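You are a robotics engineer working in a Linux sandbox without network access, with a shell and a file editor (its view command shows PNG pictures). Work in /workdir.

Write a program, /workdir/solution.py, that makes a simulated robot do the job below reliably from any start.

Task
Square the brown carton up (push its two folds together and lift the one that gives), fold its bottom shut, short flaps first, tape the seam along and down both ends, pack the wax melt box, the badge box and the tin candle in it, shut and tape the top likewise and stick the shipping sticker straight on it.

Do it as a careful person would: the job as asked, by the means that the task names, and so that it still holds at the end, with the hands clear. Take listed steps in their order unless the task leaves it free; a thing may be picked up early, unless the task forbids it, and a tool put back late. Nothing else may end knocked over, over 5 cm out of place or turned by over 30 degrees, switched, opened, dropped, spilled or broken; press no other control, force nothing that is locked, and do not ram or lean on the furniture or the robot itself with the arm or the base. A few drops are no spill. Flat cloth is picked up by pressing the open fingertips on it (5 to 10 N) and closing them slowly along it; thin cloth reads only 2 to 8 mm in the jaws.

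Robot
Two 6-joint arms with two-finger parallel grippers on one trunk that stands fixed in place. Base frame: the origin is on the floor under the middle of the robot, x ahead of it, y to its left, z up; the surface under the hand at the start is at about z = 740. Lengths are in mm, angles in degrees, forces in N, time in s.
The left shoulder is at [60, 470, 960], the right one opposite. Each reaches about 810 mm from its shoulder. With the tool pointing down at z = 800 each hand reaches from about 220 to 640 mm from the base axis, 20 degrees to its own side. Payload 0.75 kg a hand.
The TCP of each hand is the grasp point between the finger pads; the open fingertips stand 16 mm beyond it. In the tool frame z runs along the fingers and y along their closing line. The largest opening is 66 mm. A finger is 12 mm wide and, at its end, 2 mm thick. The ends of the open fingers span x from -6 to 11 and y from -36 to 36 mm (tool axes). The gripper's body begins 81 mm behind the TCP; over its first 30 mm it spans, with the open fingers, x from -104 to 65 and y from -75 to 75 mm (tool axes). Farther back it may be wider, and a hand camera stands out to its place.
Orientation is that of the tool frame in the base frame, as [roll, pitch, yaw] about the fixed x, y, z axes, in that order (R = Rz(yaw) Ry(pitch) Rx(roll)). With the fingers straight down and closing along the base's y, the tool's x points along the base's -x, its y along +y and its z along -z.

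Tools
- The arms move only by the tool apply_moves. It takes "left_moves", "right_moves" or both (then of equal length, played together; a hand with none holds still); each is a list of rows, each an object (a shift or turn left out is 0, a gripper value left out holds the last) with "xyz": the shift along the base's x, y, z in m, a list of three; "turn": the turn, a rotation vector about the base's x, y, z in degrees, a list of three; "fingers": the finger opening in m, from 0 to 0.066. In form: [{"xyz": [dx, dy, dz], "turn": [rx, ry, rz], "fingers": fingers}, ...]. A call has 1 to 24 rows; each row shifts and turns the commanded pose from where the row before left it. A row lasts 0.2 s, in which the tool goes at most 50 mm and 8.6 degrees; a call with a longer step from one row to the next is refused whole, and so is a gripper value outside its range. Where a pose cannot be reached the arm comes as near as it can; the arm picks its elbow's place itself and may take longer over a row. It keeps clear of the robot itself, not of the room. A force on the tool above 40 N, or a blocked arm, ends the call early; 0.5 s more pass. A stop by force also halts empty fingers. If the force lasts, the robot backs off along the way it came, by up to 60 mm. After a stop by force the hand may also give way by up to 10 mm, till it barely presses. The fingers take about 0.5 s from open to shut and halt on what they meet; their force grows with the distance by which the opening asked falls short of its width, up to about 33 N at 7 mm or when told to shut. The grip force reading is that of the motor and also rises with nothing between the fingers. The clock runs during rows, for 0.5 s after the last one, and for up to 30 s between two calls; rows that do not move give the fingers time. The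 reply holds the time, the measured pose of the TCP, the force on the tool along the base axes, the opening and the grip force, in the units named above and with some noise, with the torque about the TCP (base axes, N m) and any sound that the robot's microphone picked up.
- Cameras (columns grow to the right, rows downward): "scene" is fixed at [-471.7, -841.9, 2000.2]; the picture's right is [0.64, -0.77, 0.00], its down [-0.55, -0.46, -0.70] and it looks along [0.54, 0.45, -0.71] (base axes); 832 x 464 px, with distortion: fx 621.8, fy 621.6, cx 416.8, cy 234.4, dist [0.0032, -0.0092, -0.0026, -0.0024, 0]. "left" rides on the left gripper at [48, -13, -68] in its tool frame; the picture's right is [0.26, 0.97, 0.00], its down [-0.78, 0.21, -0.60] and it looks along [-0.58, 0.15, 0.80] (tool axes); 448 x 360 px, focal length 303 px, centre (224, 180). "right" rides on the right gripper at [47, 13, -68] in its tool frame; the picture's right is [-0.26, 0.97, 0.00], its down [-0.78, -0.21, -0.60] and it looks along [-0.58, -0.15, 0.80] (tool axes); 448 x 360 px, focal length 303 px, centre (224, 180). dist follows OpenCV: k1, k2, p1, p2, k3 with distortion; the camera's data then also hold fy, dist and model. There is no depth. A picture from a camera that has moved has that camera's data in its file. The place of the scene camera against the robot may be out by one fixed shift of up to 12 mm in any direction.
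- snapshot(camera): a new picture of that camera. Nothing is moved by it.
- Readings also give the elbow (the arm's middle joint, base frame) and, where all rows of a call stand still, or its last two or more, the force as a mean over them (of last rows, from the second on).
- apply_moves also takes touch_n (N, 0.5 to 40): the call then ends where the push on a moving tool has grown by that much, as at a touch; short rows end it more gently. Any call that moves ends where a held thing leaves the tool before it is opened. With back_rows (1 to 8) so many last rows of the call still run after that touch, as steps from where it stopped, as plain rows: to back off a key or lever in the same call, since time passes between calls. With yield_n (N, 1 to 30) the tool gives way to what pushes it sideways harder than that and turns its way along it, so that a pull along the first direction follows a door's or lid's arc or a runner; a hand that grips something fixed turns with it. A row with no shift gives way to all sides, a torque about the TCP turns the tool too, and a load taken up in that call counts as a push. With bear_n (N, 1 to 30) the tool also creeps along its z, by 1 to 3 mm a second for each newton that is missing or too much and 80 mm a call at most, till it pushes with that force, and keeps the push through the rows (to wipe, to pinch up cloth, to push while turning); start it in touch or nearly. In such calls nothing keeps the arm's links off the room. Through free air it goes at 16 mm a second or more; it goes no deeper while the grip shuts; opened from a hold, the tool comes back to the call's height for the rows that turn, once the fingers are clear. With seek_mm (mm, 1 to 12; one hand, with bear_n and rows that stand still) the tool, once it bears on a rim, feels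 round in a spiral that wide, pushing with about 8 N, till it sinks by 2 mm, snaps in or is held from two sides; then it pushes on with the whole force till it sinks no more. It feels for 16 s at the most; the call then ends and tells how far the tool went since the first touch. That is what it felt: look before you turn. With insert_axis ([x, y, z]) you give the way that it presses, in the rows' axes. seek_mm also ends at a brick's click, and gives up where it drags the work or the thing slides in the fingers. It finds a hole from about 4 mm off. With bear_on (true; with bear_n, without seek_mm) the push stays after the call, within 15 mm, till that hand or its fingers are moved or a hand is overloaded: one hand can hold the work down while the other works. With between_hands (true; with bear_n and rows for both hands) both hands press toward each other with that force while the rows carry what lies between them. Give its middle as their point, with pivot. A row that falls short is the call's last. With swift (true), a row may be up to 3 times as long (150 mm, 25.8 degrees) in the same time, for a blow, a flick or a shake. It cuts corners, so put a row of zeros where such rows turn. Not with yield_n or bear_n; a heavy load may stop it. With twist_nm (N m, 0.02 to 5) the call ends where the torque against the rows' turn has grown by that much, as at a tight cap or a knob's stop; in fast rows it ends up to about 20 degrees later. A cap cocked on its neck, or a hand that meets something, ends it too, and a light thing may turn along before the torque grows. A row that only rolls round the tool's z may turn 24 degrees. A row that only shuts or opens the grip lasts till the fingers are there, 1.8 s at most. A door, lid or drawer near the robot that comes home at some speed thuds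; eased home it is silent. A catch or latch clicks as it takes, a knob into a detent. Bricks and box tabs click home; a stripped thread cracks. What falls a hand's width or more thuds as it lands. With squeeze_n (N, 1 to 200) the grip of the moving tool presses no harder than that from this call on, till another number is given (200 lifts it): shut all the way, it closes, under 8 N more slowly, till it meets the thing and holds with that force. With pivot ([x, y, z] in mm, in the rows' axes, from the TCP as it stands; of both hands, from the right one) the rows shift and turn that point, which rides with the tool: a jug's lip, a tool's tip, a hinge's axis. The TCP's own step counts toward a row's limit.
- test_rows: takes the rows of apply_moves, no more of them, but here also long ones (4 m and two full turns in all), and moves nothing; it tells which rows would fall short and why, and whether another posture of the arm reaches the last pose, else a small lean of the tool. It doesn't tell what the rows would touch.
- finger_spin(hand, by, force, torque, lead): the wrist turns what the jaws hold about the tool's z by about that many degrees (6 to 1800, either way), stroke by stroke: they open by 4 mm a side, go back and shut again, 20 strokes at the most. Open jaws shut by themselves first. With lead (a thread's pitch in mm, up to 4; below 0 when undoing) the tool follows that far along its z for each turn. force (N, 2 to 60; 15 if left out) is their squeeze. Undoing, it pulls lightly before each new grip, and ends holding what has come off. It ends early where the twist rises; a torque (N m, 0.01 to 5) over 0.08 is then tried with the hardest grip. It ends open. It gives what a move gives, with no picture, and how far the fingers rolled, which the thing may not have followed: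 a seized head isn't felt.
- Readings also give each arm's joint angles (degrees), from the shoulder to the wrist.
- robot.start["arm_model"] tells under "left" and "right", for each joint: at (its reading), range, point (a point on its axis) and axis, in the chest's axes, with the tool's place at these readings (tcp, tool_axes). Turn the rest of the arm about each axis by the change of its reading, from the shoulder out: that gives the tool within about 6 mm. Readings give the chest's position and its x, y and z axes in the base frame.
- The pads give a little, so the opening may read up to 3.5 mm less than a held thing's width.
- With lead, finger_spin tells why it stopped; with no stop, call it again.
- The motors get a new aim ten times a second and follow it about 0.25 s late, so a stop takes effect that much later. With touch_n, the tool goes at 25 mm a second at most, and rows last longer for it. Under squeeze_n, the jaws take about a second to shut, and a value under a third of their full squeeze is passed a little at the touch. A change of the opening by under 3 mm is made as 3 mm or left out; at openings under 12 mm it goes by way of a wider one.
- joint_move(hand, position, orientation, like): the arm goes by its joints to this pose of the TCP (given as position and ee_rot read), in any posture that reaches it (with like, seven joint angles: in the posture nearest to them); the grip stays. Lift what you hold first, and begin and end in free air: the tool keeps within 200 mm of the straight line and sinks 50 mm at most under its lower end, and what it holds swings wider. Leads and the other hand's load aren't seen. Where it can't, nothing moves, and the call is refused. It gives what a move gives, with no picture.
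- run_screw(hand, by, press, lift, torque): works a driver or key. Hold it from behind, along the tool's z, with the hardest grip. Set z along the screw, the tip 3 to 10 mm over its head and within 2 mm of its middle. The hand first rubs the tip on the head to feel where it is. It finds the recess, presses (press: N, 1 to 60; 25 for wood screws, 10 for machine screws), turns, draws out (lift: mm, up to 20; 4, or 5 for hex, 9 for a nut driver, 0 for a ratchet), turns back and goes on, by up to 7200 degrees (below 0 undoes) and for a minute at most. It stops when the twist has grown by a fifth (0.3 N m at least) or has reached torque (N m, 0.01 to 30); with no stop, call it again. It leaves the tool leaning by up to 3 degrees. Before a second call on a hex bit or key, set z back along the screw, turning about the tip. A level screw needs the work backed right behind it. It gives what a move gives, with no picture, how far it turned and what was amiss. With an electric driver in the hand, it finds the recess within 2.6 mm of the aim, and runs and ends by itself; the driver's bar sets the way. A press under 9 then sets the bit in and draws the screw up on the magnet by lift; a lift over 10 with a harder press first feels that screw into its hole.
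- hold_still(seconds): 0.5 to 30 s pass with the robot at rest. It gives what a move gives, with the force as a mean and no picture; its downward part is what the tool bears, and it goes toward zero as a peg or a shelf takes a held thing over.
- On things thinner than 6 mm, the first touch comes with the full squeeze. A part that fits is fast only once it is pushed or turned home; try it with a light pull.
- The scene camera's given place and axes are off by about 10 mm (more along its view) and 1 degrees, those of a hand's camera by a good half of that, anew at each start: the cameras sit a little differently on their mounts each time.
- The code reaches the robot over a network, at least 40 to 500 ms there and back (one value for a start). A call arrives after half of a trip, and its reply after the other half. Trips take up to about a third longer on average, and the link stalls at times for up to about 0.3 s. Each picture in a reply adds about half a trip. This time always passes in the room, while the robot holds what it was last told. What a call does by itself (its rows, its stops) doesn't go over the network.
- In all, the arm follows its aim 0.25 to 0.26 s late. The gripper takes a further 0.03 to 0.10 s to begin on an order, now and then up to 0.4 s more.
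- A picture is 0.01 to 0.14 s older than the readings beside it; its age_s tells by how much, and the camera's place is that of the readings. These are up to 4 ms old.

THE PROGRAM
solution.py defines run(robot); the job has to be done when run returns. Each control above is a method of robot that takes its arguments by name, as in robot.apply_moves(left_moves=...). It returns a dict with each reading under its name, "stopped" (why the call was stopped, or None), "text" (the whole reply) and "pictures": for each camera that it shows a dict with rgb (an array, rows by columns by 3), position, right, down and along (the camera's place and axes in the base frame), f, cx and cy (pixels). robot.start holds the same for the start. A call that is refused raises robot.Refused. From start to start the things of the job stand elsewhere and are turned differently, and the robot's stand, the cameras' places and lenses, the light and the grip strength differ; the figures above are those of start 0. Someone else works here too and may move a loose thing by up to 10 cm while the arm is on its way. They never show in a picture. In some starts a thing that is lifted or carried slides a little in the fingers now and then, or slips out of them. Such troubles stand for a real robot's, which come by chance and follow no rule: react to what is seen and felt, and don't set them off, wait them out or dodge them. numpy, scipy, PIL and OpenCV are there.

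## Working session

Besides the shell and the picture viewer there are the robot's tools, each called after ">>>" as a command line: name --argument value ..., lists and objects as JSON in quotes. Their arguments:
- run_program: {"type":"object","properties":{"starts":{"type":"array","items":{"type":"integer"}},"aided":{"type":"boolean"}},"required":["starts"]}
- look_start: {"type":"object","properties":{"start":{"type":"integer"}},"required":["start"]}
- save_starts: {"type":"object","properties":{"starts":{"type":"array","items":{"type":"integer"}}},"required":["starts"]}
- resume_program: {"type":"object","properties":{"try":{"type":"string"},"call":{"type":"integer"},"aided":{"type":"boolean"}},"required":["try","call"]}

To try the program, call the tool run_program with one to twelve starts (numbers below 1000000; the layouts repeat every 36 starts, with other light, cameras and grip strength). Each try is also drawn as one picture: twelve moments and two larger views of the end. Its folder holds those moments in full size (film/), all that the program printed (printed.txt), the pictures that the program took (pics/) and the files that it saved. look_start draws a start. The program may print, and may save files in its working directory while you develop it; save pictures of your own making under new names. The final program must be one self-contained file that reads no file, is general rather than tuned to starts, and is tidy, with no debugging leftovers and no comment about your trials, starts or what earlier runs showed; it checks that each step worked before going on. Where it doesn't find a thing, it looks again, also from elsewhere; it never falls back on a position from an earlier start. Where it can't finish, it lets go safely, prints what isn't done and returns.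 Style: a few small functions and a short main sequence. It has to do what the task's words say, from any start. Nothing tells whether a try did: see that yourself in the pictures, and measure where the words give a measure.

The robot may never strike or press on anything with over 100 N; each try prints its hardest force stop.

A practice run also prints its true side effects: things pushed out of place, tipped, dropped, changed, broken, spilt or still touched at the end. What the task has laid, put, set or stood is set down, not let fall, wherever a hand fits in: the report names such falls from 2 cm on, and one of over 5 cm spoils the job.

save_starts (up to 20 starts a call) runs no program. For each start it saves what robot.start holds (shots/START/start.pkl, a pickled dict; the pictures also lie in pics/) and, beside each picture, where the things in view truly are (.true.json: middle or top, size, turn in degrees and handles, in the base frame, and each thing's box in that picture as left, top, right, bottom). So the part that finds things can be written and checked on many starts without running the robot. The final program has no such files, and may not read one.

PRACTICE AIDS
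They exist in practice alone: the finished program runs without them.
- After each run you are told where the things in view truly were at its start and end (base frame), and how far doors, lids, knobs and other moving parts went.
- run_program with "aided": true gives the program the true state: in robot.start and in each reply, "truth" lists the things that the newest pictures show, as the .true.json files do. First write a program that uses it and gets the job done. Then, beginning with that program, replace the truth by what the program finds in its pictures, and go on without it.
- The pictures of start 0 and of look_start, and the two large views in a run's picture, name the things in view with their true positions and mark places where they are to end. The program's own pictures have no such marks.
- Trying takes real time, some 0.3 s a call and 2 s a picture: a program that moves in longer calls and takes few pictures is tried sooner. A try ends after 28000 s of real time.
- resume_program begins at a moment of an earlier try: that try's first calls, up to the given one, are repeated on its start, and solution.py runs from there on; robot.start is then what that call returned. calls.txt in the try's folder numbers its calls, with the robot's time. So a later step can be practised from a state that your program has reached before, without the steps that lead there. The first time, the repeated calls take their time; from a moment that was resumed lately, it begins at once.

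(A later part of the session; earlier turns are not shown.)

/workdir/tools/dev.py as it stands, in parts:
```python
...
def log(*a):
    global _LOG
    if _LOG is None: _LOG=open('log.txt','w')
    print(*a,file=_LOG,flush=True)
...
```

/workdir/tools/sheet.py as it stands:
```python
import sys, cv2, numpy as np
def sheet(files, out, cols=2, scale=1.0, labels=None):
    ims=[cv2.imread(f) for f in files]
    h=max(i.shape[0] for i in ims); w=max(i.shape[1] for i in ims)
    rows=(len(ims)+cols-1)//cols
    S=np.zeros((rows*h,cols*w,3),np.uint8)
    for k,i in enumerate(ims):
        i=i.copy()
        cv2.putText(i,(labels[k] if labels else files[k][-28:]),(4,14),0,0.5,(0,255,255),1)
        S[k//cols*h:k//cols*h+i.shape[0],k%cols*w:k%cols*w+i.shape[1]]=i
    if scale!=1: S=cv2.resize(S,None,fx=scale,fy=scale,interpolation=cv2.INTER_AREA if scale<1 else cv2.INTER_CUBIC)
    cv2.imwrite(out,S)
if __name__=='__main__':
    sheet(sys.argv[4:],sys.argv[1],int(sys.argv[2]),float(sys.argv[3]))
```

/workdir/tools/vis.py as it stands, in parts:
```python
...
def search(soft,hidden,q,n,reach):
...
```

```bash
cd /workdir; sed -n 665,768p runs/096_start1/log.txt | sed 's/ q .*//' | cut -c1-150
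```

```text
  ## hold: roller nominal 136.2 1.1 -22.5 fit 137.1 11.2 -30.2 raw 7.1 8.9 [0.88] true ('133.5 12.7 -27.2', '-0.3 1.9 -0.4')
[627] jump l 340 217 1031
[628] enter l 325.5 -49.3 957.4 e -3.5 3.1 -2.1 F -1 3 -1 P 0 0 0  op 66.0
[629] run_gun l 327.6 -120.2 911.2 e -0.5 2.2 -0.3 F -1 5 0 P 0 0 0  op 66.0
[630] run_gun l 327.1 -124.3 849.2 e -1.0 -1.9 -0.3 F 1 -1 20 P 0 0 -16  op 65.5
[631] roll r 516.1 -103.8 1004.5 e 3.0 0.7 0.8 F 5 1 -6 P 0 0 0 Mz 0.15 roller 138 2 -45 op 21.8
[632] roll r 509.1 -105.0 1002.6 e 3.0 0.5 -1.0 F 5 2 -6 P 0 0 0 Mz 0.10 roller 130 -1 -47 op 21.8
[633] roll r 503.5 -104.6 1001.3 e 2.5 0.3 -2.3 F 7 2 -6 P -2 0 0 Mz -0.36 roller 131 -1 -48 op 21.8
[634] roll r 505.1 -104.2 1002.5 e 1.1 0.3 -1.2 F 0 -1 -4 P -3 0 0 Mz -0.58 roller 139 -1 -47 op 21.8
      ! heard: rip
[635] roll r 505.6 -104.2 1002.1 e 2.3 -0.1 -1.6 F 8 2 -5 P -3 0 0 Mz -0.75 roller 144 -1 -48 op 22.0
      ! heard: rip
[636] roll r 501.0 -104.4 1008.4 e 3.6 -0.7 -2.4 F 9 2 -6 P -4 0 0 Mz -0.76 roller 142 -1 -41 op 22.2
[637] roll r 492.6 -102.4 1015.5 e 2.2 0.7 -2.4 F 9 2 -7 P -4 0 0 Mz -0.82 roller 137 1 -34 op 22.8
[638] roll r 483.7 -102.8 1023.1 e 2.6 0.9 -1.7 F 9 1 -7 P -5 0 0 Mz -0.84 roller 133 0 -26 op 23.5
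[639] roll r 477.4 -103.2 1030.2 e 1.3 0.6 -1.5 F 10 2 -7 P -5 0 0 Mz -0.88 roller 131 0 -18 op 23.8
[640] roll r 472.4 -103.6 1036.4 e 1.5 0.1 -1.1 F 10 2 -6 P -6 0 0 Mz -0.92 roller 131 -1 -12 op 24.2
[641] roll r 468.2 -103.0 1041.1 e 1.4 0.4 -1.1 F 9 2 -6 P -6 0 0 Mz -0.97 roller 131 0 -6 op 24.5
[642] roll r 468.9 -99.2 1043.1 e -4.2 4.5 -3.0 F -3 -2 -4 P -3 0 0 Mz 0.02 roller 114 4 -10 op 21.8
[643] roll r 460.3 -100.0 1049.8 e -4.1 5.8 -2.6 F 6 2 -5 P -3 0 0 Mz 0.07 roller 113 3 -3 op 21.8
[644] roll r 453.2 -101.3 1054.5 e -4.0 6.1 -4.0 F 5 1 -5 P -3 0 -1 Mz 0.22 roller 109 1 2 op 21.8
[645] roll r 436.3 -103.5 1061.6 e -0.1 4.1 -2.1 F 4 1 -6 P -1 0 0 Mz 0.23 roller 109 -1 12 op 21.8
[646] roll r 415.0 -106.7 1061.6 e 3.7 -0.0 -0.4 F 4 2 -6 P 0 0 0 Mz 0.20 roller 96 -4 14 op 21.8
[647] roll r 409.3 -103.4 1055.6 e 1.0 0.8 -4.4 F 3 2 -1 P 0 0 -7 Mz 0.14 roller 93 -4 9 op 21.8
[648] roll r 401.9 -102.8 1054.2 e 1.5 -1.1 -5.8 F 4 2 1 P 0 0 -11 Mz -0.25 roller 91 -5 9 op 21.8
[649] roll r 390.6 -100.1 1054.8 e 1.2 -1.4 -4.2 F 4 1 2 P 0 0 -11 Mz -0.39 roller 84 -2 11 op 21.8
[650] roll r 374.5 -98.3 1055.6 e 0.6 -1.1 -2.4 F 4 1 2 P 0 0 -11 Mz -0.33 roller 71 0 13 op 21.8
[652] run_gun l 360.9 -65.2 887.3 e 2.1 -0.5 -2.2 F 0 0 1 P 0 0 0  op 66.0
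[653] run_gun l 362.4 -62.6 843.7 e 3.6 2.2 -5.8 F -1 0 16 P 0 0 -15  op 66.0
[654] roll r 336.6 -96.1 1051.9 e 2.0 0.4 -0.5 F 4 1 4 P 0 0 -11 Mz -0.56 roller 51 3 15 op 21.8
      ! heard: snap
[655] roll r 288.4 -98.1 1045.6 e 3.8 -0.1 2.0 F 4 1 4 P 0 0 -10 Mz -0.65 roller 23 2 19 op 21.8
[656] roll r 240.4 -97.2 1035.4 e 4.7 1.4 2.6 F 3 0 4 P 0 0 -9 Mz -0.72 roller -5 3 22 op 21.8
[657] roll r 192.8 -98.5 1024.3 e 4.8 1.5 4.3 F 3 1 3 P 0 0 -8 Mz -0.65 roller -37 1 23 op 22.0
[658] roll r 150.6 -97.8 1014.4 e 3.7 2.5 3.9 F 2 1 2 P 0 0 -7 Mz -0.76 roller -69 3 23 op 22.2
[659] roll r 128.6 -98.4 1004.8 e 3.4 3.4 1.9 F 2 1 5 P 0 0 -7 Mz -0.86 roller -84 1 21 op 22.5
[660] roll r 114.2 -99.4 998.5 e 4.1 3.0 0.9 F 2 0 5 P 0 0 -7 Mz -0.83 roller -94 0 20 op 22.5
[661] roll r 104.9 -99.9 997.3 e 1.2 2.2 0.4 F 1 2 -6 P 0 0 -2 Mz 0.21 roller -111 -1 10 op 21.8
[662] roll r 85.9 -97.6 987.3 e 1.4 3.7 1.7 F 0 0 -1 P 0 0 0 Mz 0.38 roller -120 2 11 op 21.8
[663] roll r 67.0 -100.6 966.4 e 1.2 5.0 0.7 F 1 0 -2 P 0 0 0 Mz 0.40 roller -130 2 1 op 21.8
[664] roll r 62.4 -102.6 947.1 e 0.6 4.4 1.5 F 0 1 -2 P 0 0 0 Mz 0.36 roller -131 -1 -12 op 21.8
[665] roll r 62.3 -104.4 939.0 e 0.3 5.2 1.0 F 0 1 -2 P 0 0 0 Mz 0.33 roller -131 3 -20 op 21.8
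[666] roll r 68.8 -104.5 935.9 e -0.5 3.7 -2.2 F -4 -2 -2 P 2 0 0 Mz 0.67 roller -129 -2 -30 op 21.8
[667] roll r 68.4 -105.7 937.1 e 2.1 4.2 -1.0 F -3 0 -8 P 3 0 0 Mz 0.76 roller -133 -3 -33 op 22.0
[668] roll r 67.0 -102.0 936.6 e -0.9 3.1 -1.5 F -4 -1 -7 P 2 0 0 Mz 0.87 roller -137 -1 -37 op 22.2
[669] roll r 66.9 -101.1 937.2 e -4.5 3.4 -0.9 F -5 -2 -8 P 2 0 0 Mz 0.87 roller -140 2 -41 op 22.8
[670] roll r 69.3 -101.0 938.7 e -1.6 4.4 0.6 F -5 2 -8 P 3 0 0 Mz 0.99 roller -138 1 -40 op 23.5
[671] roll r 69.7 -102.1 938.7 e -3.7 4.2 0.6 F -6 1 -5 P 4 0 0 Mz 1.01 roller -140 1 -42 op 24.2
[672] roll r 75.1 -100.8 938.7 e -2.4 3.3 0.2 F -7 -2 -6 P 4 0 0 Mz 1.10 roller -138 -1 -45 op 25.0
[673] roll r 76.1 -99.7 938.7 e -2.9 3.9 -0.3 F -7 -1 -6 P 5 0 0 Mz 1.12 roller -139 1 -48 op 25.0
[674] roll r 85.1 -100.2 937.6 e -2.2 4.0 -1.4 F -8 -2 0 P 5 0 0 Mz 1.22 roller -135 -1 -54 op 26.2
[675] roll r 87.2 -100.1 938.8 e 1.3 3.3 -0.8 F -8 -2 -7 P 6 0 0 Mz 1.36 roller -136 -2 -56 op 26.5
[676] roll r 86.6 -99.1 937.8 e -1.4 2.9 -2.1 F -9 -3 -8 P 6 0 0 Mz 1.32 roller -140 -2 -60 op 26.5
[677] roll r 65.6 -116.2 942.8 e 3.9 4.9 1.7 F 3 2 -8 P 0 0 0 Mz 0.13 roller -125 -6 -24 op 23.5
[678] roll r 76.4 -115.7 941.9 e 7.2 3.6 0.7 F -1 -1 -6 P 2 0 0 Mz 0.35 roller -119 -11 -31 op 23.2
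[679] roll r 71.2 -115.9 941.3 e 6.8 4.7 0.2 F 0 0 -2 P 2 0 0 Mz 0.37 roller -122 -6 -30 op 23.2
[680] roll r 75.9 -115.2 938.4 e 7.3 3.1 -2.7 F 0 -1 -4 P 2 0 0 Mz 0.41 roller -122 -12 -37 op 23.2
[681] roll r 75.6 -109.7 939.9 e -1.7 3.2 -1.3 F -4 -2 -2 P 2 0 0 Mz 0.75 roller -128 -4 -44 op 23.2
[682] roll r 77.6 -108.3 937.6 e -7.7 4.0 -3.3 F -6 -3 0 P 2 0 0 Mz 0.87 roller -133 -3 -54 op 23.5
[683] roll r 82.1 -109.4 938.3 e -4.2 5.7 -2.7 F -5 2 -4 P 4 0 0 Mz 1.06 roller -134 -6 -59 op 24.2
[684] roll r 85.0 -111.4 941.4 e -0.1 4.8 -0.2 F -4 2 -7 P 5 0 0 Mz 1.15 roller -131 -9 -55 op 25.0
[685] roll r 85.4 -111.5 942.0 e -0.7 4.3 -0.1 F -7 -1 -7 P 5 0 0 Mz 1.24 roller -131 -9 -55 op 25.5
[686] roll r 88.4 -109.0 942.7 e 0.1 3.6 0.1 F -7 -2 -6 P 5 0 0 Mz 1.22 roller -131 -9 -57 op 25.8
[687] roll r 89.2 -107.7 941.0 e -4.4 4.3 -1.7 F -8 -2 -8 P 5 0 0 Mz 1.30 roller -133 -7 -61 op 26.0
[688] roll r 98.9 -108.6 940.6 e -2.8 4.0 -1.8 F -9 -2 0 P 6 0 0 Mz 1.37 roller -131 -9 -69 op 27.0
[689] roll r 65.3 -112.4 945.3 e 4.4 4.8 1.1 F 2 2 -7 P 0 0 0 Mz 0.10 roller -124 7 -30 op 23.0
[690] roll r 82.4 -108.0 942.5 e 7.8 2.6 -1.8 F 0 -2 -2 P 2 0 0 Mz 0.37 roller -113 2 -40 op 23.0
[691] roll r 78.4 -103.1 942.3 e 7.9 3.8 -1.9 F 0 -2 -2 P 2 0 0 Mz 0.35 roller -115 7 -38 op 23.0
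[692] roll r 76.9 -102.3 943.8 e 1.5 3.6 -0.5 F -4 -2 -3 P 2 0 0 Mz 0.71 roller -121 12 -43 op 22.8
[693] roll r 82.4 -98.2 942.8 e -3.9 3.6 -1.5 F -6 -2 -3 P 2 0 0 Mz 0.89 roller -127 11 -56 op 23.0
[694] roll r 84.9 -99.0 944.9 e -3.3 4.9 0.6 F -4 0 -2 P 3 0 0 Mz 0.99 roller -131 11 -60 op 23.8
[695] roll r 82.7 -104.3 944.3 e 1.7 4.9 -0.1 F -4 2 -2 P 3 0 0 Mz 1.10 roller -127 6 -55 op 25.0
[696] roll r 79.8 -104.3 940.6 e -0.4 3.9 -4.3 F -4 -1 -6 P 3 0 0 Mz 1.15 roller -130 5 -58 op 25.0
[697] roll r 81.8 -99.9 942.3 e -4.4 3.1 -3.1 F -7 -3 -3 P 3 0 0 Mz 1.06 roller -131 8 -60 op 25.2
[698] roll r 89.7 -97.1 940.3 e -4.7 3.1 -5.2 F -7 -1 -5 P 4 0 0 Mz 1.16 roller -130 7 -68 op 26.0
[699] roll r 92.5 -96.6 940.8 e -1.8 2.9 -5.1 F -7 -2 -3 P 5 0 0 Mz 1.30 roller -131 6 -71 op 26.2
[700] roll r 98.7 -92.6 943.7 e -0.8 3.0 -2.3 F -8 -3 -2 P 5 0 0 Mz 1.42 roller -130 9 -72 op 27.2
      ! heard: rip, snap
[701] roll r 114.6 -94.9 965.4 e 2.5 3.5 0.1 F -5 4 -10 P 5 0 0 Mz 1.15 roller -123 9 -65 op 27.2
[702] strive r 85.8 -90.7 961.9 e -9.0 2.6 -1.5 F 3 -2 -2 P 0 0 0 Mz 0.16 roller -152 17 -69 op 26.2
[703] strive r 89.7 -91.1 1063.5 e -5.1 2.2 0.0 F 1 0 -7 P 0 0 0 Mz 0.07 roller -147 16 34 op 26.2
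[704] strive l 367.4 -64.1 846.0 e 2.6 -1.8 0.8 F -4 4 4 P 0 0 0  op 65.5
[705] strive l 367.5 -64.2 846.0 e 2.7 -1.9 0.8 F -3 3 5 P 0 0 0  op 65.5
[706] strive l 368.4 -17.8 882.8 e 3.4 -0.8 -1.8 F 2 -3 -1 P 0 0 0  op 66.0
[707] strive l 367.9 -16.7 922.0 e 2.9 0.3 -2.5 F 0 0 -2 P 0 0 0  op 66.0
[708] strive l 342.2 219.6 1031.2 e 2.2 -0.4 1.2 F 3 -1 0 P 0 0 0  op 66.0
[709] strive l 341.7 219.7 1031.1 e 1.7 -0.3 1.1 F 3 0 0 P 0 0 0  op 66.0
[711] strive r 325.9 -255.3 1086.4 e 0.4 2.7 1.7 F -4 0 -2 P 0 0 0 Mz 0.29 roller -70 -110 17 op 25.0
[712] strive r 441.3 -549.4 995.7 e 1.6 -0.8 -0.9 F -1 2 -3 P 0 0 0 Mz 0.11 roller 37 -347 -59 op 21.8
[713] strive r 432.2 -558.7 984.7 e 1.5 -0.0 -0.7 F -1 2 -3 P 0 0 0 Mz 0.22 roller 27 -402 -81 op 21.8
[714] strive r 422.8 -568.3 966.3 e 1.4 0.9 -0.3 F -2 2 -3 P 0 0 0 Mz 0.27 roller 26 -460 -103 op 21.8
[715] strive r 413.7 -581.2 941.8 e 1.7 -0.9 0.7 F -2 2 0 P 0 0 0 Mz 0.10 roller 41 -520 -122 op 21.8
[716] strive r 407.5 -592.4 916.6 e 5.1 -0.3 6.7 F -2 2 5 P 0 0 0 Mz -0.53 roller 77 -573 -128 op 21.8
[717] strive r 396.8 -605.2 886.1 e 4.0 -0.6 3.8 F -1 2 2 P 0 0 0 Mz -0.41 roller 94 -614 -134 op 22.0
[718] strive r 387.9 -617.0 856.2 e 4.4 0.8 3.7 F -3 4 2 P 0 0 0 Mz -0.36 roller 117 -642 -135 op 21.8
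[719] strive r 379.3 -632.1 824.6 e 4.8 -0.4 2.2 F 2 -1 -1 P 0 0 0 Mz -0.14 roller 139 -665 -132 op 21.8
[720] strive r 370.1 -649.8 796.2 e 4.2 -3.7 2.2 F 1 -1 -2 P 0 0 0 Mz 0.04 roller 160 -678 -125 op 21.8
[721] strive r 363.4 -662.7 773.0 e 5.6 -1.7 4.2 F 3 -1 -1 P 0 0 0 Mz -0.01 roller 182 -672 -113 op 24.8
[722] strive r 365.9 -679.0 767.3 e 15.8 -3.0 18.3 F -1 4 22 P 0 0 0 Mz 0.07 roller 207 -658 -79 op 22.0
[723] release_gun r 358.6 -679.4 757.2 e 8.5 -3.4 8.2 F -1 0 0 P 0 0 0  op 45.8
[724] release_gun r 353.3 -674.8 861.2 e 3.2 1.3 2.2 F 0 0 -2 P 0 0 0  op 45.8
[725] leave r 362.8 -398.5 1030.7 e 2.8 1.5 0.7 F -3 -1 -2 P 0 0 0  op 65.8
[726] jump l 340 185 1063
[728] jump r 339 -382 1057
```

View /workdir/runs/096_start1/v730_scene.png

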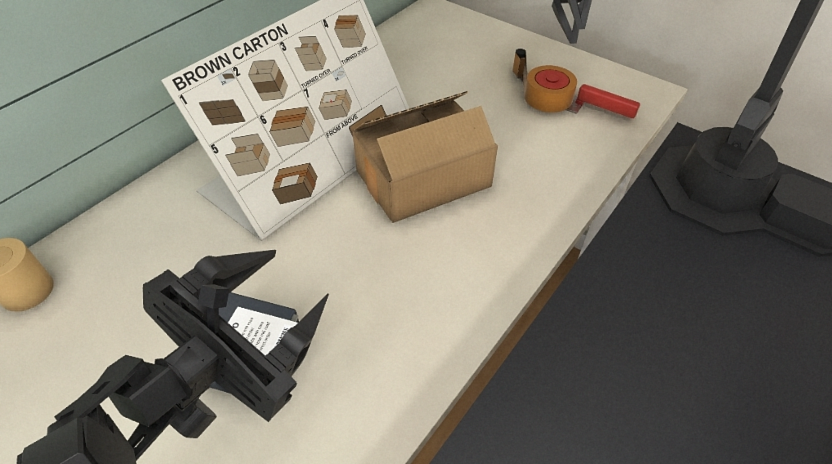

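```bash
cd /workdir; cat > tools/rips.py <<'E'
#!/usr/bin/env python3
# rips RUN...: one line per tape pass; a char per roller step (digit = rips, ! = snap), | between far end, top and near end
import re,sys,glob
for run in sys.argv[1:]:
  for f in sorted(glob.glob(f'/workdir/runs/{run}_start*/log.txt'),key=lambda f:int(f.split('start')[1].split('/')[0])):
    cur=None; pend=''; step=''
    def flush(res=''):
        global cur
        if cur: print(f.split('/')[3][4:].replace('start','s').ljust(4),cur[0],cur[1],res)
        cur=None
    for l in open(f):
        if l.startswith('==== '): flush(); step=l.split()[1][-3:]
        if '## hold' in l:
            flush(); m=re.search(r'raw (\S+) (\S+)',l); cur=[f'{step} {float(m[1]):3.0f} {float(m[2]):3.0f}','']; pend=''; zone=0
        if not cur: continue
        if 'heard' in l: pend+='*'*l.count('rip')+'!'*l.count('snap')
        m=re.search(r'\] roll r .* P (\S+) \S+ (\S+) Mz (\S+) roller (\S+) (\S+) (\S+) op (\S+)',l)
        if m:
            u,z=float(m[4]),float(m[6]); zn=0 if u>100 and z<-2 and zone==0 else 2 if u<-100 and z<-2 or zone==2 else 1
            if zn!=zone: cur[1]+='|'; zone=zn
            cur[1]+='!' if '!' in pend else str(pend.count('*')) if pend else '.'; pend=''
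        if 'TROUBLE' in l: cur[1]+=' T:'+l.split('TROUBLE')[1].strip()[-40:]
        if '## taped' in l: flush(l.split()[-1])
    flush()
E
python3 tools/rips.py 096 094
```

```text
s1   tom   2  10 ....11..1...|.....11122122.|........1.11.1..! True
s1   top   7   9 ....11.......|........!........|.....................................! False
s2   tom   1   8 ....1.1..1..|....1.11122211....|....1.11....! True
s2   top   1   8 ....11..1....|....11122122.....|....1.1..1..! True
s9   tom   5  10 ..1.1..1....|...1.1112222.|.........1...................! True
s9   top   1  11 ....11..1...|....1.1112121.|.........1..1..1.! True
s14  tom   5   8 .....11...1..|....1.11122211....|.....11...1..! True
s14  top   5   7 .....11.......|....11...!.......|.....1....1..! False
s14  top   4   9 .....1.1......|........!........|....................1..1...! False
s14  top   4   8 .....11.......|........!....|.........................1................! False
s14  top   8   8 .....1..........11......|.....1.122122.|..........1...1.1.! True
s15  tom   1   9 ......1.1..1..|....1..1122121....|.....1....1..! True
s15  top   2   9 ......1.1.....|....1.1122122.|..........1...1..1! True
s18  tom   4   8 ......1.1..1..|....1..121222.1...|......1....1...! True
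s18  top   1   9 ......1.1......|...1.11122121....|.......1...1.1.! True
s19  tom   3  10 ........11...1.|....1..1122211....|........1...1...! T:e commanded pose is now the measured one False
s19  tom  -2  10 ........1.1..1..|...1...22212.1...|.......1.....1..........................! False
s21  tom   3   9 ....1.1..1..|....1..2122121....|......1.1...! False
s21  top   4  10 ....1.1..1...|...1.1112221.....|....1...1...! True
s22  tom   5   7 ....11...1..|....1.11122211....|.....1.............! True
s22  top   4   6 ...1...1.!..|.............!...|.............. False
s22  top   3  11 ....1...1....|....111121211....|...................... False
s22  top   3  11 ....11..1...|.....11122122.....|...1................! True
s25  tom   1   9 ....1.1..1...|...1..1222111....|......1..1.............! True
s25  top  -1   9 ....1.1..1...|...1.11122211....|....1....111! True
s26  tom   5   6 ....11...1..|....1.11122211....|....1..1.....! True
s26  top   4   7 ....11...1...|...1.1112122.....|....11...1..! True
s27  tom   5  10 ....11..1....|....111122211....|.......1...............! False
s27  tom   2  10 ....11...1...|...1.11122211....|.....1...1..! True
s27  top  13   1 .....1..................................|...............!.............. False
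s27  top   4  10 ....11..1...|.....11121121.....|....11..1..! True
s1   tom   2  10 ....1.1.1....|...1..1122211....|..1.............................!...... False
s1   tom   4   9 ....11..1...|....1.1112222.....|........!.................................. False
s1   tom   1  10 ....11...1..|....1..1122211....|....1.................................1. False
s1   tom   4   8 ..1..1.1...|....1.1121222.....|...........!............................... False
s1   tom   3   9 ....11..1...|....1.11122211....|....1................................! False
s1   tom   3   9 ....11..1...|....1.1112222.....|.....1....1...... False
s1   tom   3  10 ....11..1...|.....11112222.....|....1................................... T:e commanded pose is now the measured one T:e commanded pose is now the measured one 
s4   tom  -4  10 ......1.1..1..|....1..1222121....|......1.1......! True
s4   top  -6  12 ......1.1..1..|....1.11122211....|.......1.1..11.! True
s6   tom   4   9 ....1.1..1..|....1.11122121....|.....11...1...! True
s6   top   3  10 ....1.1..1...|...1.11121211....|.....1.1.1...! True
s7   tom   0  12 ....1.1.1...|....1.11122211....|.....11.1....! True
s7   top   4  12 ..1...11...|....1.1122122.....|.....1..1....! True
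s9   tom  10   6 .....1.1.....|....1.11121...!...|......1................................! False
s9   tom   1  10 ....1.1..1...|...1.11122121....|....1..1.111! False
s9   top   2  10 ....1.1..1...|...1.1112221.....|.....11......! True
s10  tom  -1  10 .......1.1..1..|....1..1112221....|........11..1...! True
s10  top  -0  10 .......1..............1.....|....1..1222121....|..1............11...1..! True
s11  tom  -2   5 ......1..............1...1.|....1..1221221....|......1..1....! True
s11  top   1  12 .....1.1..1...|...1.11122211....|.....1.11...1! True
s12  tom   2  10 ....11..1...|....1.11122211....|....1.1.1....! True
s12  top   2  12 ....11..1...|....1.11221211....|.....1...1...! True
s23  tom   3  12 ......11..1...|.....111122211....|......11..1...! True
s23  top  -0  11 ......1.1.1...|....1.1112122.1...|........1...1..! True
s34  tom  -3  12 ......1.1..1..|....1.11122121....|.......1................................! True
s34  top  -1  13 .......1.1.....|....1.11122211....|........1...1..! T:e commanded pose is now the measured one True
```

```bash
cd /workdir; W=170 tools/st 096_start19 tape_bottom | uniq | head -40
```

```text
==== tape_bottom call 288 MB 315 cpu 34 real 819 sim 447.6
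## taped False
## [291] look_at tape gun 428.7 -640.9 5.5 7.9 | true ([434.0, -643.0, 769.0], 7.0, 0)
## [295] grasp_gun tape gun 426.0 -644.3 5.7 8.9 | true ([434.0, -643.0, 769.0], 7.0, 0)
## hold: roller nominal 134.8 0.9 -25.0 fit 135.2 13.4 -28.8 raw 3.0 9.6 [0.78] true ('135.6 23.2 -31.8', '0.1 3.0 -0.5')
! heard: rip
! heard: rip, rip
! heard: rip
! heard: snap
! heard: thud | stopped in row 5 (right hand): the held thing left the tool; the commanded pose is now the measured one
## TROUBLE a move was stopped: stopped in row 5 (right hand): the held thing left the tool; the commanded pose is now the measured one
## [380] see_carton inverted 377.7 -116.2 -1.4 87.4 flaps 64 88 80 88 q 0.93 | true 380.0 -112.5 866.2 az -1.3 uz 0.00 vz -1.00 th 87 ft=0 fb=90 rb=90 bt=2 bb=90 lb=90
## taped False
## [383] look_at tape gun NOT FOUND 1.0 3.4 | true ([471.0, -443.0, 767.0], -165.0, 174)
## [386] look_at tape gun 480.5 -447.1 -163.0 1.1 6.2 | true ([471.0, -443.0, 767.0], -165.0, 176)
## [389] look_at tape gun 463.0 -452.2 -163.4 6.8 | true ([472.0, -445.0, 767.0], -165.0, 176)
## [393] grasp_gun tape gun 465.0 -447.9 -165.6 8.5 | true ([473.0, -447.0, 768.0], -166.0, 174)
## [403] look_at tape gun 386.4 -648.5 -175.0 7.0 | true ([392.0, -649.0, 767.0], -175.0, 176)
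## [407] grasp_gun tape gun 382.7 -650.1 -175.1 8.6 | true ([392.0, -649.0, 767.0], -175.0, 176)
! stopped in row 18 (right hand): the held thing left the tool; the commanded pose is now the measured one
## TROUBLE a move was stopped: stopped in row 18 (right hand): the held thing left the tool; the commanded pose is now the measured one
## [418] look_at tape gun 397.1 -615.7 -159.1 0.7 8.1 | true ([400.0, -618.0, 769.0], -158.0, 0)
## [422] grasp_gun tape gun 401.8 -616.5 -158.9 8.6 | true ([400.0, -618.0, 769.0], -158.0, 0)
## [433] look_at tape gun 424.9 -657.0 2.6 7.7 | true ([431.0, -658.0, 769.0], 4.0, 0)
## [437] grasp_gun tape gun 422.3 -659.4 2.7 9.0 | true ([431.0, -658.0, 769.0], 4.0, 0)
## hold: roller nominal 135.3 1.6 -21.8 fit 135.2 15.7 -20.8 raw -2.0 10.2 [0.87] true ('135.6 22.0 -23.4', '-1.4 3.3 -0.6')
! heard: rip
! heard: rip, rip
! heard: rip
! heard: rip, rip
! heard: rip
! heard: snap
## [556] see_carton inverted 378.4 -116.7 -1.6 87.5 flaps 64 88 80 88 q 0.93 | true 380.0 -114.0 866.3 az -1.1 uz 0.00 vz -1.00 th 87 ft=1 fb=90 rt=0 rb=90 bt=0 bb=90 lt=
## taped False
## [559] look_at tape gun 435.8 -664.8 0.3 7.7 | true ([442.0, -667.0, 769.0], 1.0, 0)
## [563] grasp_gun tape gun 433.2 -667.5 0.4 9.2 | true ([442.0, -667.0, 769.0], 1.0, 0)
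! heard: thud | stopped in row 8 (right hand): the held thing left the tool; the commanded pose is now the measured one
## TROUBLE a move was stopped: stopped in row 8 (right hand): the held thing left the tool; the commanded pose is now the measured one
## taped False
## [580] look_at tape gun 627.4 51.8 -132.3 0.0 6.6 | true None
```

```bash
cd /workdir; grep -n -A42 'stopped in row 8 (right hand)' runs/096_start19/log.txt | sed -n '1,48p' | sed 's/ q [-0-9 ]*$//' | cut -c1-170; grep -n 'shows' runs/096_start19/log.txt | head -12; cat src/p4_things.py | sed -n '1,150p'
```

```text
586:      ! heard: thud | stopped in row 8 (right hand): the held thing left the tool; the commanded pose is now the measured one
587:  ## TROUBLE a move was stopped: stopped in row 8 (right hand): the held thing left the tool; the commanded pose is now the measured one
588-[569] tape r 527.4 -99.9 1105.5 e -0.0 -0.0 -0.0 F -3 0 0 P 0 0 0 Mz 0.02 roller 141 4 -11 op 0.0
589-[571] release_gun r 527.2 -99.9 1105.0 e -0.2 -0.0 -0.6 F -1 0 0 P 0 0 0  op 45.9
590-[572] release_gun r 525.6 -101.3 1215.9 e -1.8 -1.4 0.4 F 0 -1 -2 P 0 0 0  op 45.9
591-[573] leave r 360.7 -398.2 1025.4 e 0.7 1.8 -4.6 F 1 0 1 P 0 0 0  op 65.9
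592-[574] strive l 339.6 218.5 1029.0 e -0.4 -1.5 -1.0 F 0 -1 1 P 0 0 0  op 66.0
593-[575] strive l 339.3 218.5 1028.7 e -0.7 -1.5 -1.3 F 1 0 2 P 0 0 0  op 66.0
594-[576] strive r 360.9 -398.6 1025.1 e 0.9 1.4 -4.9 F -2 1 1 P 0 0 0  op 65.9
595-[577] strive r 361.2 -398.8 1025.3 e 1.2 1.2 -4.7 F -2 1 1 P 0 0 0  op 65.9
596-  ## taped False
597-[578] jump r 403 -576 1018
598-  ## [580] look_at tape gun 627.4 51.8 -132.3 0.0 6.6 | true None
599-[581] jump l 469 97 1029
600-  ## [583] look_at tape gun 627.5 53.4 -133.3 8.9 | true ([629.0, 55.0, 769.0], -133.0, 0)
601-  ## TROUBLE the right arm cannot follow its path
602-[584] strive l 340.6 219.3 1031.4 e 0.6 -0.7 1.4 F 2 -2 1 P 0 0 0  op 66.0
603-[585] strive l 340.0 219.5 1031.0 e 0.0 -0.5 1.0 F 2 -1 -1 P 0 0 0  op 66.0
604-[586] strive r 358.2 -399.3 1033.9 e -1.8 0.7 3.9 F 0 0 -2 P 0 0 0  op 65.9
605-[587] strive r 358.2 -399.7 1034.2 e -1.8 0.3 4.2 F 1 -1 -1 P 0 0 0  op 65.9
606-[588] jump l 470 97 1030
607-  ## [590] look_at tape gun 627.8 53.7 -133.2 8.6 | true ([629.0, 55.0, 769.0], -133.0, 0)
608-  ## TROUBLE the right arm cannot follow its path
609-[591] strive l 337.0 219.7 1034.9 e -3.0 -0.3 4.9 F 1 -3 0 P 0 0 0  op 66.0
610-[592] strive l 337.4 220.1 1034.9 e -2.6 0.1 4.9 F 1 -2 0 P 0 0 0  op 66.0
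611-[593] strive r 359.2 -398.7 1035.1 e -0.8 1.3 5.1 F 2 1 2 P 0 0 0  op 65.9
612-[594] strive r 359.2 -398.7 1034.9 e -0.8 1.3 4.9 F 2 0 1 P 0 0 0  op 65.9
613-[595] jump l 471 98 1030
614-  ## [597] look_at tape gun 628.3 53.8 -133.2 8.6 | true ([629.0, 55.0, 769.0], -133.0, 0)
615-  ## TROUBLE the right arm cannot follow its path
616-[598] strive l 340.2 218.4 1033.1 e 0.2 -1.6 3.1 F 1 -1 0 P 0 0 0  op 66.0
617-[599] strive l 339.6 218.7 1032.4 e -0.4 -1.3 2.4 F 3 0 1 P 0 0 0  op 66.0
618-[600] strive r 359.3 -398.5 1033.7 e -0.7 1.5 3.7 F 3 1 2 P 0 0 0  op 65.9
619-[601] strive r 359.3 -398.4 1033.6 e -0.7 1.6 3.6 F 2 1 0 P 0 0 0  op 65.9
620-[602] jump l 471 98 1030
621-  ## [604] look_at tape gun 627.6 54.0 -133.2 8.7 | true ([629.0, 55.0, 769.0], -133.0, 0)
622-  ## TROUBLE the right arm cannot follow its path
623-[605] strive l 339.3 220.4 1032.6 e -0.7 0.4 2.6 F 2 -2 0 P 0 0 0  op 66.0
624-[606] strive l 339.0 220.9 1032.2 e -1.0 0.9 2.2 F 3 -2 0 P 0 0 0  op 66.0
625-[607] strive r 359.2 -398.7 1033.2 e -0.8 1.3 3.2 F 2 0 1 P 0 0 0  op 65.9
626-[608] strive r 359.0 -399.3 1033.2 e -1.0 0.7 3.2 F 2 1 1 P 0 0 0  op 65.9
627-[609] jump l 471 98 1030
628-  ## [611] look_at tape gun 627.8 53.6 -133.2 8.7 | true ([629.0, 55.0, 769.0], -133.0, 0)
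629-  ## TROUBLE the right arm cannot follow its path
1144:  ## shows 11111111111111 66666666666666
1146:  ## shows 11111111111111 66666666666666
1160:  ## shows 11111111111111 66666666666666
1180:  ## shows 00000000000000 01000000000000

# ---------------------------------------------------------------- finding things

COLOURS = {  # log(red / green) and log(green / blue), against those of the table
    "table": (0, 0), "white": (-.05, -.12), "wall": (-.2, -.08), "card": (.17, .23), "tape": (.38, .6),
    "red": (.95, .06), "yellow": (.18, .85), "pink": (.55, -.3), "rose": (.25, -.2), "teal": (-.55, -.14)}
WHITE, CARD = ("white", "wall"), ("card", "tape")
TABLE_GRID = np.stack(np.meshgrid(np.arange(170., 700, 4), np.arange(-850., 460, 4), [TABLE], indexing="ij"), -1)[:, :, 0]


def tones(view):
    """For each pixel its two colour ratios and its brightness."""
    r, g, b = np.moveaxis(np.log(cv2.GaussianBlur(view.rgb.astype("f4"), (0, 0), .6) + 4), -1, 0)
    return np.dstack([r - g, g - b, np.maximum(np.maximum(r, g), b)])


def sample(image, pixels, outside=0):
    return map_coordinates(image, [pixels[..., 1], pixels[..., 0]], order=1, cval=outside)


def table_tone(views):
    seen = np.vstack([np.stack([sample(layer, view.project(TABLE_GRID[::4, ::4])).ravel()
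                                for layer in np.moveaxis(tones(view), -1, 0)], -1) for view in views])
    seen = seen[(seen[:, 2] > 0) & (abs(seen[:, 0] - .04) < .12) & (abs(seen[:, 1] - .11) < .12)]
    return np.median(seen[seen[:, 2] > np.percentile(seen[:, 2], 90) - .25], axis=0)


@lru_cache(maxsize=12)
def paint(view):
    """How far each pixel belongs to each colour, and how reddish, light and dark (as the robot and the feeder) it is."""
    tone = np.float32(tones(view) - view.rig.table_tones[view.arm])
    far = np.stack([norm(tone[..., :2] - np.float32(colour), axis=-1) for colour in COLOURS.values()])
    share = np.exp((far.min(0) - far) / .06)
    layers = dict(zip(COLOURS, share / share.sum(0)))
    grey = layers["table"] + layers["white"] + layers["wall"]
    dark = np.clip((-.5 - .7 * (1 - grey) - tone[..., 2]) / .35, 0, 1)
    glaring = (tone[..., 2] > 0) & (tone[..., 0] < .2)
    layers["yellow"] = np.maximum(layers["yellow"], glaring * np.clip((tone[..., 1] - tone[..., 0] - .08) / .1, 0, 1))
    layers.update(dark=dark, light=tone[..., 2], redness=tone[..., 0])
    return {name: np.int16(1000 * values) for name, values in layers.items()}


def layer(view, *names):
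    return sum(np.float32(paint(view)[name]) for name in names) / 1000


def masks(view, colours):
    """Where the colours show, with the print on them filled in, and where the robot or the floor spoils the view."""
    dark = layer(view, "dark")
    hidden = np.float32(cv2.blur(dark, (3, 3)) > .45)
    if "dark" in colours:
        return dark, 0 * hidden
    shown = layer(view, *colours) * (1 - dark)
    if "table" in colours:
        return shown, hidden
    if "card" in colours:  # the floor may be as brown: an edge against it is of use, but is not missed
        return shown, np.maximum(hidden, .2 * view.short_of(view.rig.table_front))
    if "white" in colours:
        shown = np.clip((shown - .25) / .35, 0, 1)
        return np.maximum(shown, binary_fill_holes(shown > .5)), view.arm.finger_mask if view.arm else hidden
    return np.maximum(shown, binary_fill_holes(shown > .5) & (dark + layer(view, "card") * (1 - dark) < .5)), hidden


def outline(view, parts):
    """Marks along the parts' outer contour (as blends of two corners, with normals), and the area inside it."""
    height, width = view.rgb.shape[:2]
    inside, marks, first = np.zeros((height, width), np.uint8), [], 0
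    for part in parts:
        corners = view.project(part)
        hull = cv2.convexHull(corners.astype("f4"), returnPoints=False)[:, 0]
        cv2.fillConvexPoly(inside, np.int32(np.clip(corners[hull], -3000, 3000) * 16), 1, shift=4)
        for a, b in zip(hull, np.roll(hull, -1)):
            edge = corners[b] - corners[a]
            count = int(min(norm(edge) / 5 + .7, 60))
            marks += [(first + a, first + b, (k + .5) / count, *unit([edge[1], -edge[0]])) for k in range(count)]
        first += len(part)
    marks = np.reshape(marks, (-1, 5))
    beyond = mark_pixels(view, parts, marks) + 2.5 * marks[:, 3:]
    return marks[sample(inside, beyond, 1) == 0], inside


def mark_pixels(view, parts, marks):
    corners, blend = np.vstack(parts), marks[:, 2:3]
    return view.project(corners[marks[:, 0].astype(int)] * (1 - blend) + corners[marks[:, 1].astype(int)] * blend)


def find_edges(view, parts, shown, hidden, reach):
    """Searches across the contour for the colour's edge: the marks that found it, where, and how many could."""
    marks, inside = outline(view, parts)
    start, normals = mark_pixels(view, parts, marks), marks[:, 3:]
    reach = max(2, round(reach * view.focal[0] / norm(parts[0].mean(0) - view.camera.p)))
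    steps = np.arange(-reach - 2, reach + 2.1, .5)
    line = start[:, None] + steps[:, None] * normals[:, None]
    value, blocked = sample(shown, line), sample(hidden, line, 1) > .3
    blocked = blocked[:, :-8] | blocked[:, 4:-4] | blocked[:, 8:]
    drop = (value[:, :-8] - value[:, 8:] + value[:, 2:-6] - value[:, 6:-2]) * ~blocked
    best = np.argmax(drop * (1 - .3 * abs(steps[4:-4]) / reach), axis=1)
    near = drop ** 2 * (drop > 0) * (abs(np.arange(drop.shape[1]) - best[:, None]) <= 3)
    edge = start + normals * (near @ steps[4:-4] / (near.sum(1) + 1e-9))[:, None]
    found = drop[np.arange(len(drop)), best] > .8
    could = ~blocked[:, 2 * reach] & (found | (sample(hidden, start) < .1))
    area = (inside > 0) & (hidden < .3)
    return marks[found], edge[found], (could.sum(), found.sum(), area.sum(), shown[area].sum())


def fit(shape, guess, doubt, views, colours, reaches=(20, 12, 7, 4, 2.5)):
    """The numbers that lay shape(numbers) on the colours' outline in all views, and how well it lies (0 to 1)."""
    layers = [masks(view, colours) for view in views]
    guess, doubt, errors = vec(*guess), vec(*doubt), np.zeros(len(guess))

    def misses(errors):
        parts = shape(guess + errors * doubt)
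        off = np.concatenate([((mark_pixels(view, parts, marks) - edges) * marks[:, 3:]).sum(1)
                              for view, (marks, edges, _) in zip(views, found)])
        scale = max(.7, reach / 5)
        return np.r_[np.sign(off) * scale * np.sqrt(np.log1p((off / scale) ** 2)), errors]

    for reach in reaches:
        parts = shape(guess + errors * doubt)
        found = [find_edges(view, parts, *pair, reach) for view, pair in zip(views, layers)]
        errors = least_squares(misses, errors, max_nfev=8).x
    could, did, area, filled = np.sum([counts for _, _, counts in found], axis=0)
    return guess + errors * doubt, did / (could + 10) * np.sqrt(filled / (area + 1))


def best_fit(shape, guesses, doubt, views, colours):
    rough = [fit(shape, guess, doubt, views, colours, (30, 20, 12, 5)) for guess in guesses]
    return fit(shape, max(rough, key=lambda result: result[1])[0], doubt, views, colours, (7, 4, 2.5))


def votes(views, colours, height):
    """For each place of the grid, at that height, the share of the views that show the colours there."""
    total, counts = 0, .5
    for view in views:
        shown, hidden = masks(view, colours)
        pixels = view.project(TABLE_GRID + height * UP)
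        open_view = sample(hidden, pixels, 1) < .1
        total, counts = total + open_view * sample(shown, pixels), counts + open_view
    return np.float32(total / counts)


def spot(views, colours, height, size):
    """The place over the table where most views show the colours; a sticker must also have dark around it."""
    def score(colours):
        return cv2.GaussianBlur(votes(views, colours, height) ** 2, (0, 0), size / 12, borderType=cv2.BORDER_CONSTANT)

    total = score(colours) * (score(("dark",)) if "white" in colours else 1)
    return TABLE_GRID[np.unravel_index(np.argmax(total), total.shape)]
```

```bash
cd /workdir; python3 tools/show.py 096_start19 2 700 579 580 556 555 2>&1 | tail -1; ls runs/096_start19 | grep -E 'v5[5-9]'
```

```text
v553_left.png
v555_right.png
v556_scene.png
v558_right.png
v559_scene.png
v562_right.png
v563_scene.png
v579_right.png
v580_scene.png
v582_left.png
v583_scene.png
v589_left.png
v590_scene.png
v596_left.png
v597_scene.png
```

```bash
cd /workdir; sed -n '150,291p' src/p4_things.py; sed -n '/^class Carton/,$p' src/p1_geometry.py
```

```text
def table_edges(views):
    """The x of the table's front edge and the y of its left one, as far as the grid goes."""
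    seen, x, y = votes(views, ("table",), 0) > .4, TABLE_GRID[:, 0, 0], TABLE_GRID[0, :, 1]
    return x[np.argmax(seen[:, y > -100].mean(1) > .25)], y[::-1][np.argmax(seen[x > 300].mean(0)[::-1] > .25)]


class Thing:
    """A rigid thing on the table, with the parts that show its colours on either face and those that take up room."""

    def __init__(self, name, colours, size, period=180, faces=None, solids=None, sure=.35, also=()):
        self.name, self.size, self.period, self.sure = name, vec(*size), period, sure
        self.own_colours, self.colours = colours, colours + also
        self.solids = solids or [block(ZERO, size)]
        self.faces = faces or {0: self.solids}
        self.pose = None

    def lying(self, x, y, angle, roll=0):
        return on_table(x, y, angle, self.size[2] / 2).carry(Pose(ZERO, rotation(roll * X)))

    def locate(self, views, same_face=False):
        """Fits the thing where it was last seen and, if that is doubtful, anywhere; tells whether it was found."""
        face = self.pose and 180 * (self.pose.R[2, 2] < 0)

        def fit_from(guesses, roll):
            numbers, quality = best_fit(lambda n: placed(self.lying(*n, roll), self.faces[roll]), guesses, (30, 30, 30),
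                                        views, self.colours)
            return self.lying(*numbers, roll), quality

        def fits():
            if self.pose:
                yield fit_from([(*self.pose.p[:2], bearing(self.pose.R[:, 0]))], face)
            for roll in [face] if same_face else self.faces:
                mark = self.faces[roll][0] @ rotation(roll * X).T
                centre = spot(views, self.own_colours, self.size[2] / 2 + mark[:, 2].max() - 5, self.size[1])
                angles = np.arange(self.period // 30) * 30 - self.period / 2
                yield fit_from([(*(centre - rotation(a * UP) @ mark.mean(0))[:2], a) for a in angles], roll)

        pose, quality = choose(fits(), lambda result: result[1], max(.6, self.sure + .1))
        if quality > self.sure:
            self.pose = pose
        return quality > self.sure


BOARD = 3.5
HALF_LENGTH, HALF_WIDTH = 106.75, 76.75  # from the carton's middle to its flaps' hinges
LONG_HINGE, SHORT_HINGE, FLAP = 51, 47, 75


class Carton(NamedTuple):
    """The carton's state. Its flap angles are those of the upper end, counted inwards from upright."""
    x: float
    y: float
    angle: float
    skew: float = 90
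    right: float = 0
    far: float = 0
    left: float = 0
    near: float = 0
    stance: str = "lying"  # then "inverted", then "upright"

    @property
    def u(self):
        """Along the seam, towards the 'far' short flap."""
        return heading(self.angle)

    @property
    def w(self):
        """Across the seam, towards the 'left' long flap."""
        return heading(self.angle + 90)

    @property
    def pose(self):
        lying = self.stance == "lying"
        height = {"lying": 75 * sind(self.skew) + BOARD, "inverted": LONG_HINGE + FLAP,
                  "upright": LONG_HINGE + BOARD / 2}[self.stance]
        return Pose(vec(self.x, self.y, TABLE + height), rotation(self.angle * UP) @ rotation(90 * lying * X))

    def at(self, along, across, height):
        """A point given from the middle of the shut top, or of the table under the lying carton."""
        level = TABLE if self.stance == "lying" else self.pose.p[2] + LONG_HINGE + BOARD / 2
        return vec(self.x, self.y, level + height) + along * self.u + across * self.w

    def parts(self):
        slant = 75 * heading(self.skew)
        corners = [-105 * X - slant, 105 * X - slant, 105 * X + slant, -105 * X + slant]
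        parts = []
        for k, upper in enumerate((self.right, self.far, self.left, self.near)):
            a, side = corners[k], corners[(k + 1) % 4] - corners[k]
            along, hinge = unit(side), (LONG_HINGE, SHORT_HINGE)[k % 2]
            out = np.cross(along, UP)
            parts.append(slab(a - hinge * UP, side, 2 * hinge * UP, BOARD * out))
            for end, fold in ((UP, upper), (-UP, 90 * (self.stance == "upright"))):
                face = out * cosd(fold) + end * sind(fold)
                root = a + 3 * along + hinge * end + BOARD / 2 * (out - face)
                parts.append(slab(root, side - 6 * along, FLAP * (end * cosd(fold) - out * sind(fold)), BOARD * face))
        return placed(self.pose, parts)

    def put(self, place):
        return self._replace(x=place[0], y=place[1], angle=place[2])

    def squared(self, skew=88):
        """The lying carton with its floor where it is and another skew."""
        x, y, _ = self.at(75 * (cosd(skew) - cosd(self.skew)), 0, 0)
        return self._replace(x=x, y=y, skew=skew)

    def is_at(self, place, distance=10, turn=5):
        return np.hypot(self.x - place[0], self.y - place[1]) < distance and abs(wrap(self.angle - place[2])) < turn


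def fit_carton(views, guesses):
    """The state that lies best on the pictures, starting from each guess, and how well it lies."""
    def refine(carton, reaches):
        free = [carton.stance != "lying" and fold < (80, 60)[k % 2] for k, fold in enumerate(carton[4:8])]
        doubt = (25, 25, 15, 2 if carton.skew < 8 else 15, *np.where(free, 20, .01))
        numbers, quality = fit(lambda n: Carton(*n, carton.stance).parts(), carton[:8], doubt, views,
                               CARD, reaches)
        return Carton(*numbers, carton.stance), quality

    fits = [refine(refine(guess, (30, 20, 12))[0], (7, 4, 2.5)) for guess in guesses]
    return max(fits, key=lambda result: result[1] + .04 * (result is fits[0]))


def place_carton(views, carton):
    """The same for a carton that can only have been shifted, a little or far."""
    place, quality = max((fit(lambda n: carton.put(n).parts(), carton[:3], (25, 25, 15), views, CARD, reaches)
                          for reaches in ((7, 4, 2.5), (30, 20, 12, 7, 4, 2.5))), key=lambda result: result[1])
    return carton.put(place), quality


def find_flat_carton(views):
    """Its outline gives its place; the slots between the upper layer's flaps tell which fold is which."""
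    x, y, _ = spot(views, ("card",), 5, 250)
    carton, quality = fit_carton(views, [Carton(x, y, angle, 2) for angle in range(-180, 0, 30)])

    def slot_light(candidate):
        across = np.r_[-115:-55:6, 60:120:6]
        lines = np.array([[candidate.at(along, b, 9) for b in across] for along in range(-36, -23)])
        lights = np.array([sample(layer(view, "light"), view.project(lines)).mean(1) for view in views])
        return (lights.min(1) - np.median(lights, axis=1)).sum()

    return min(carton, carton._replace(angle=wrap(carton.angle + 180)), key=slot_light), quality
```

```bash
cd /workdir; python3 tools/show.py 096_start19 3 560 553 555 556 2>&1 | tail -1; grep -E 'see_carton' runs/096_start19/log.txt | cut -c1-170 | sed -n '4,12p'
```

```text
  ## [199] see_carton lying 374.8 -212.4 -90.9 91.5 flaps 0 0 0 0 q 0.89 (1s) | true 378.0 -208.5 818.6 az -90.5 uz -0.00 vz 0.00 th 93 ft=0 fb=0 rt=0 rb=0 bt=0 bb=0 lt=0
  ## [216] see_carton inverted 345.8 -120.6 -61.3 88.7 flaps -6 -4 4 1 q 0.90 (1s) | true 346.6 -120.0 866.3 az -60.9 uz -0.00 vz -1.00 th 90 ft=1 fb=1 rt=0 rb=0 bt=0 bb=
  ## [247] see_carton inverted 350.5 -125.5 -59.6 91.2 flaps -4 88 0 88 q 0.93 (1s) | true 352.5 -125.0 866.3 az -58.7 uz 0.00 vz -1.00 th 92 ft=1 fb=-1 rt=0 rb=87 bt=1 b
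  ## [262] see_carton inverted 375.5 -111.1 -1.9 88.5 flaps -8 88 -1 88 q 0.94 (1s) | true 376.8 -108.5 866.3 az -1.8 uz -0.00 vz -1.00 th 89 ft=-1 fb=-1 rt=0 rb=87 bt=1 
  ## [288] see_carton inverted 377.7 -115.5 -1.7 87.7 flaps 48 88 54 88 q 0.91 (1s) | true 379.8 -114.0 866.3 az -1.1 uz -0.00 vz -1.00 th 87 ft=1 fb=51 rb=89 bt=0 bb=53 
  ## [380] see_carton inverted 377.7 -116.2 -1.4 87.4 flaps 64 88 80 88 q 0.93 (1s) | true 380.0 -112.5 866.2 az -1.3 uz 0.00 vz -1.00 th 87 ft=0 fb=90 rb=90 bt=2 bb=90 l
  ## [556] see_carton inverted 378.4 -116.7 -1.6 87.5 flaps 64 88 80 88 q 0.93 (1s) | true 380.0 -114.0 866.3 az -1.1 uz 0.00 vz -1.00 th 87 ft=1 fb=90 rt=0 rb=90 bt=0 bb
  ## [1113] see_carton inverted 399.6 -110.7 6.7 88.5 flaps 90 90 90 90 q 0.22 (1s) | true 325.5 -114.5 866.2 az 6.7 uz 0.00 vz -1.00 th 87 ft=1 fb=90 rb=90 bt=0 bb=90 lb
  ## [1113] see_carton inverted 324.1 -118.2 5.4 87.7 flaps 90 90 90 90 q 0.87 (2s) | true 325.5 -114.5 866.2 az 6.7 uz 0.00 vz -1.00 th 87 ft=1 fb=90 rb=90 bt=0 bb=90 lb
```

```bash
cd /workdir; p(){ tools/tl 096_start$1 $2 | sed -n '2,22p' | sed 's/ P\([-0-9]*\),\([-0-9]*\)/ P\1/; s/ op2/ /'; }; for a in "14 2" "14 3" "14 4" "14 5" "22 2" "22 4" ; do p $a > /tmp/c_${a// /_}; grep '## hold' runs/096_start${a% *}/log.txt | sed -n "${a#* }p" | cut -c18-; done; paste /tmp/c_14_2 /tmp/c_14_3 /tmp/c_14_4 /tmp/c_14_5 /tmp/c_22_2 /tmp/c_22_4 | column -t -s$'\t'
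```

```text
 nominal 130.7 2.9 -20.9 fit 131.2 6.9 -26.3 raw 5.1 7.1 [0.87] true ('131.2 11.4 -22.9', '-0.7 0.9 -0.5')
 nominal 135.3 1.6 -20.5 fit 135.9 11.8 -25.6 raw 4.4 8.9 [0.87] true ('133.6 14.6 -21.8', '1.3 1.6 -1.0')
 nominal 135.3 1.7 -21.9 fit 135.9 10.3 -26.8 raw 4.3 8.5 [0.88] true ('133.5 13.2 -22.7', '0.5 1.5 -1.2')
 nominal 133.0 2.9 -19.1 fit 134.0 10.4 -28.0 raw 8.4 8.1 [0.84] true ('133.4 13.3 -23.2', '-0.1 1.6 -0.4')
 nominal 136.9 -0.5 -23.7 fit 137.3 -0.1 -27.2 raw 3.5 6.1 [0.36] true ('138.5 -15.0 -66.9', '-4.0 -0.2 -0.7')
 nominal 138.6 -0.6 -25.0 fit 139.2 16.7 -29.4 raw 3.3 11.0 [0.87] true ('137.3 6.6 -24.0', '-0.7 4.4 -0.3')bash: column: command not found
```

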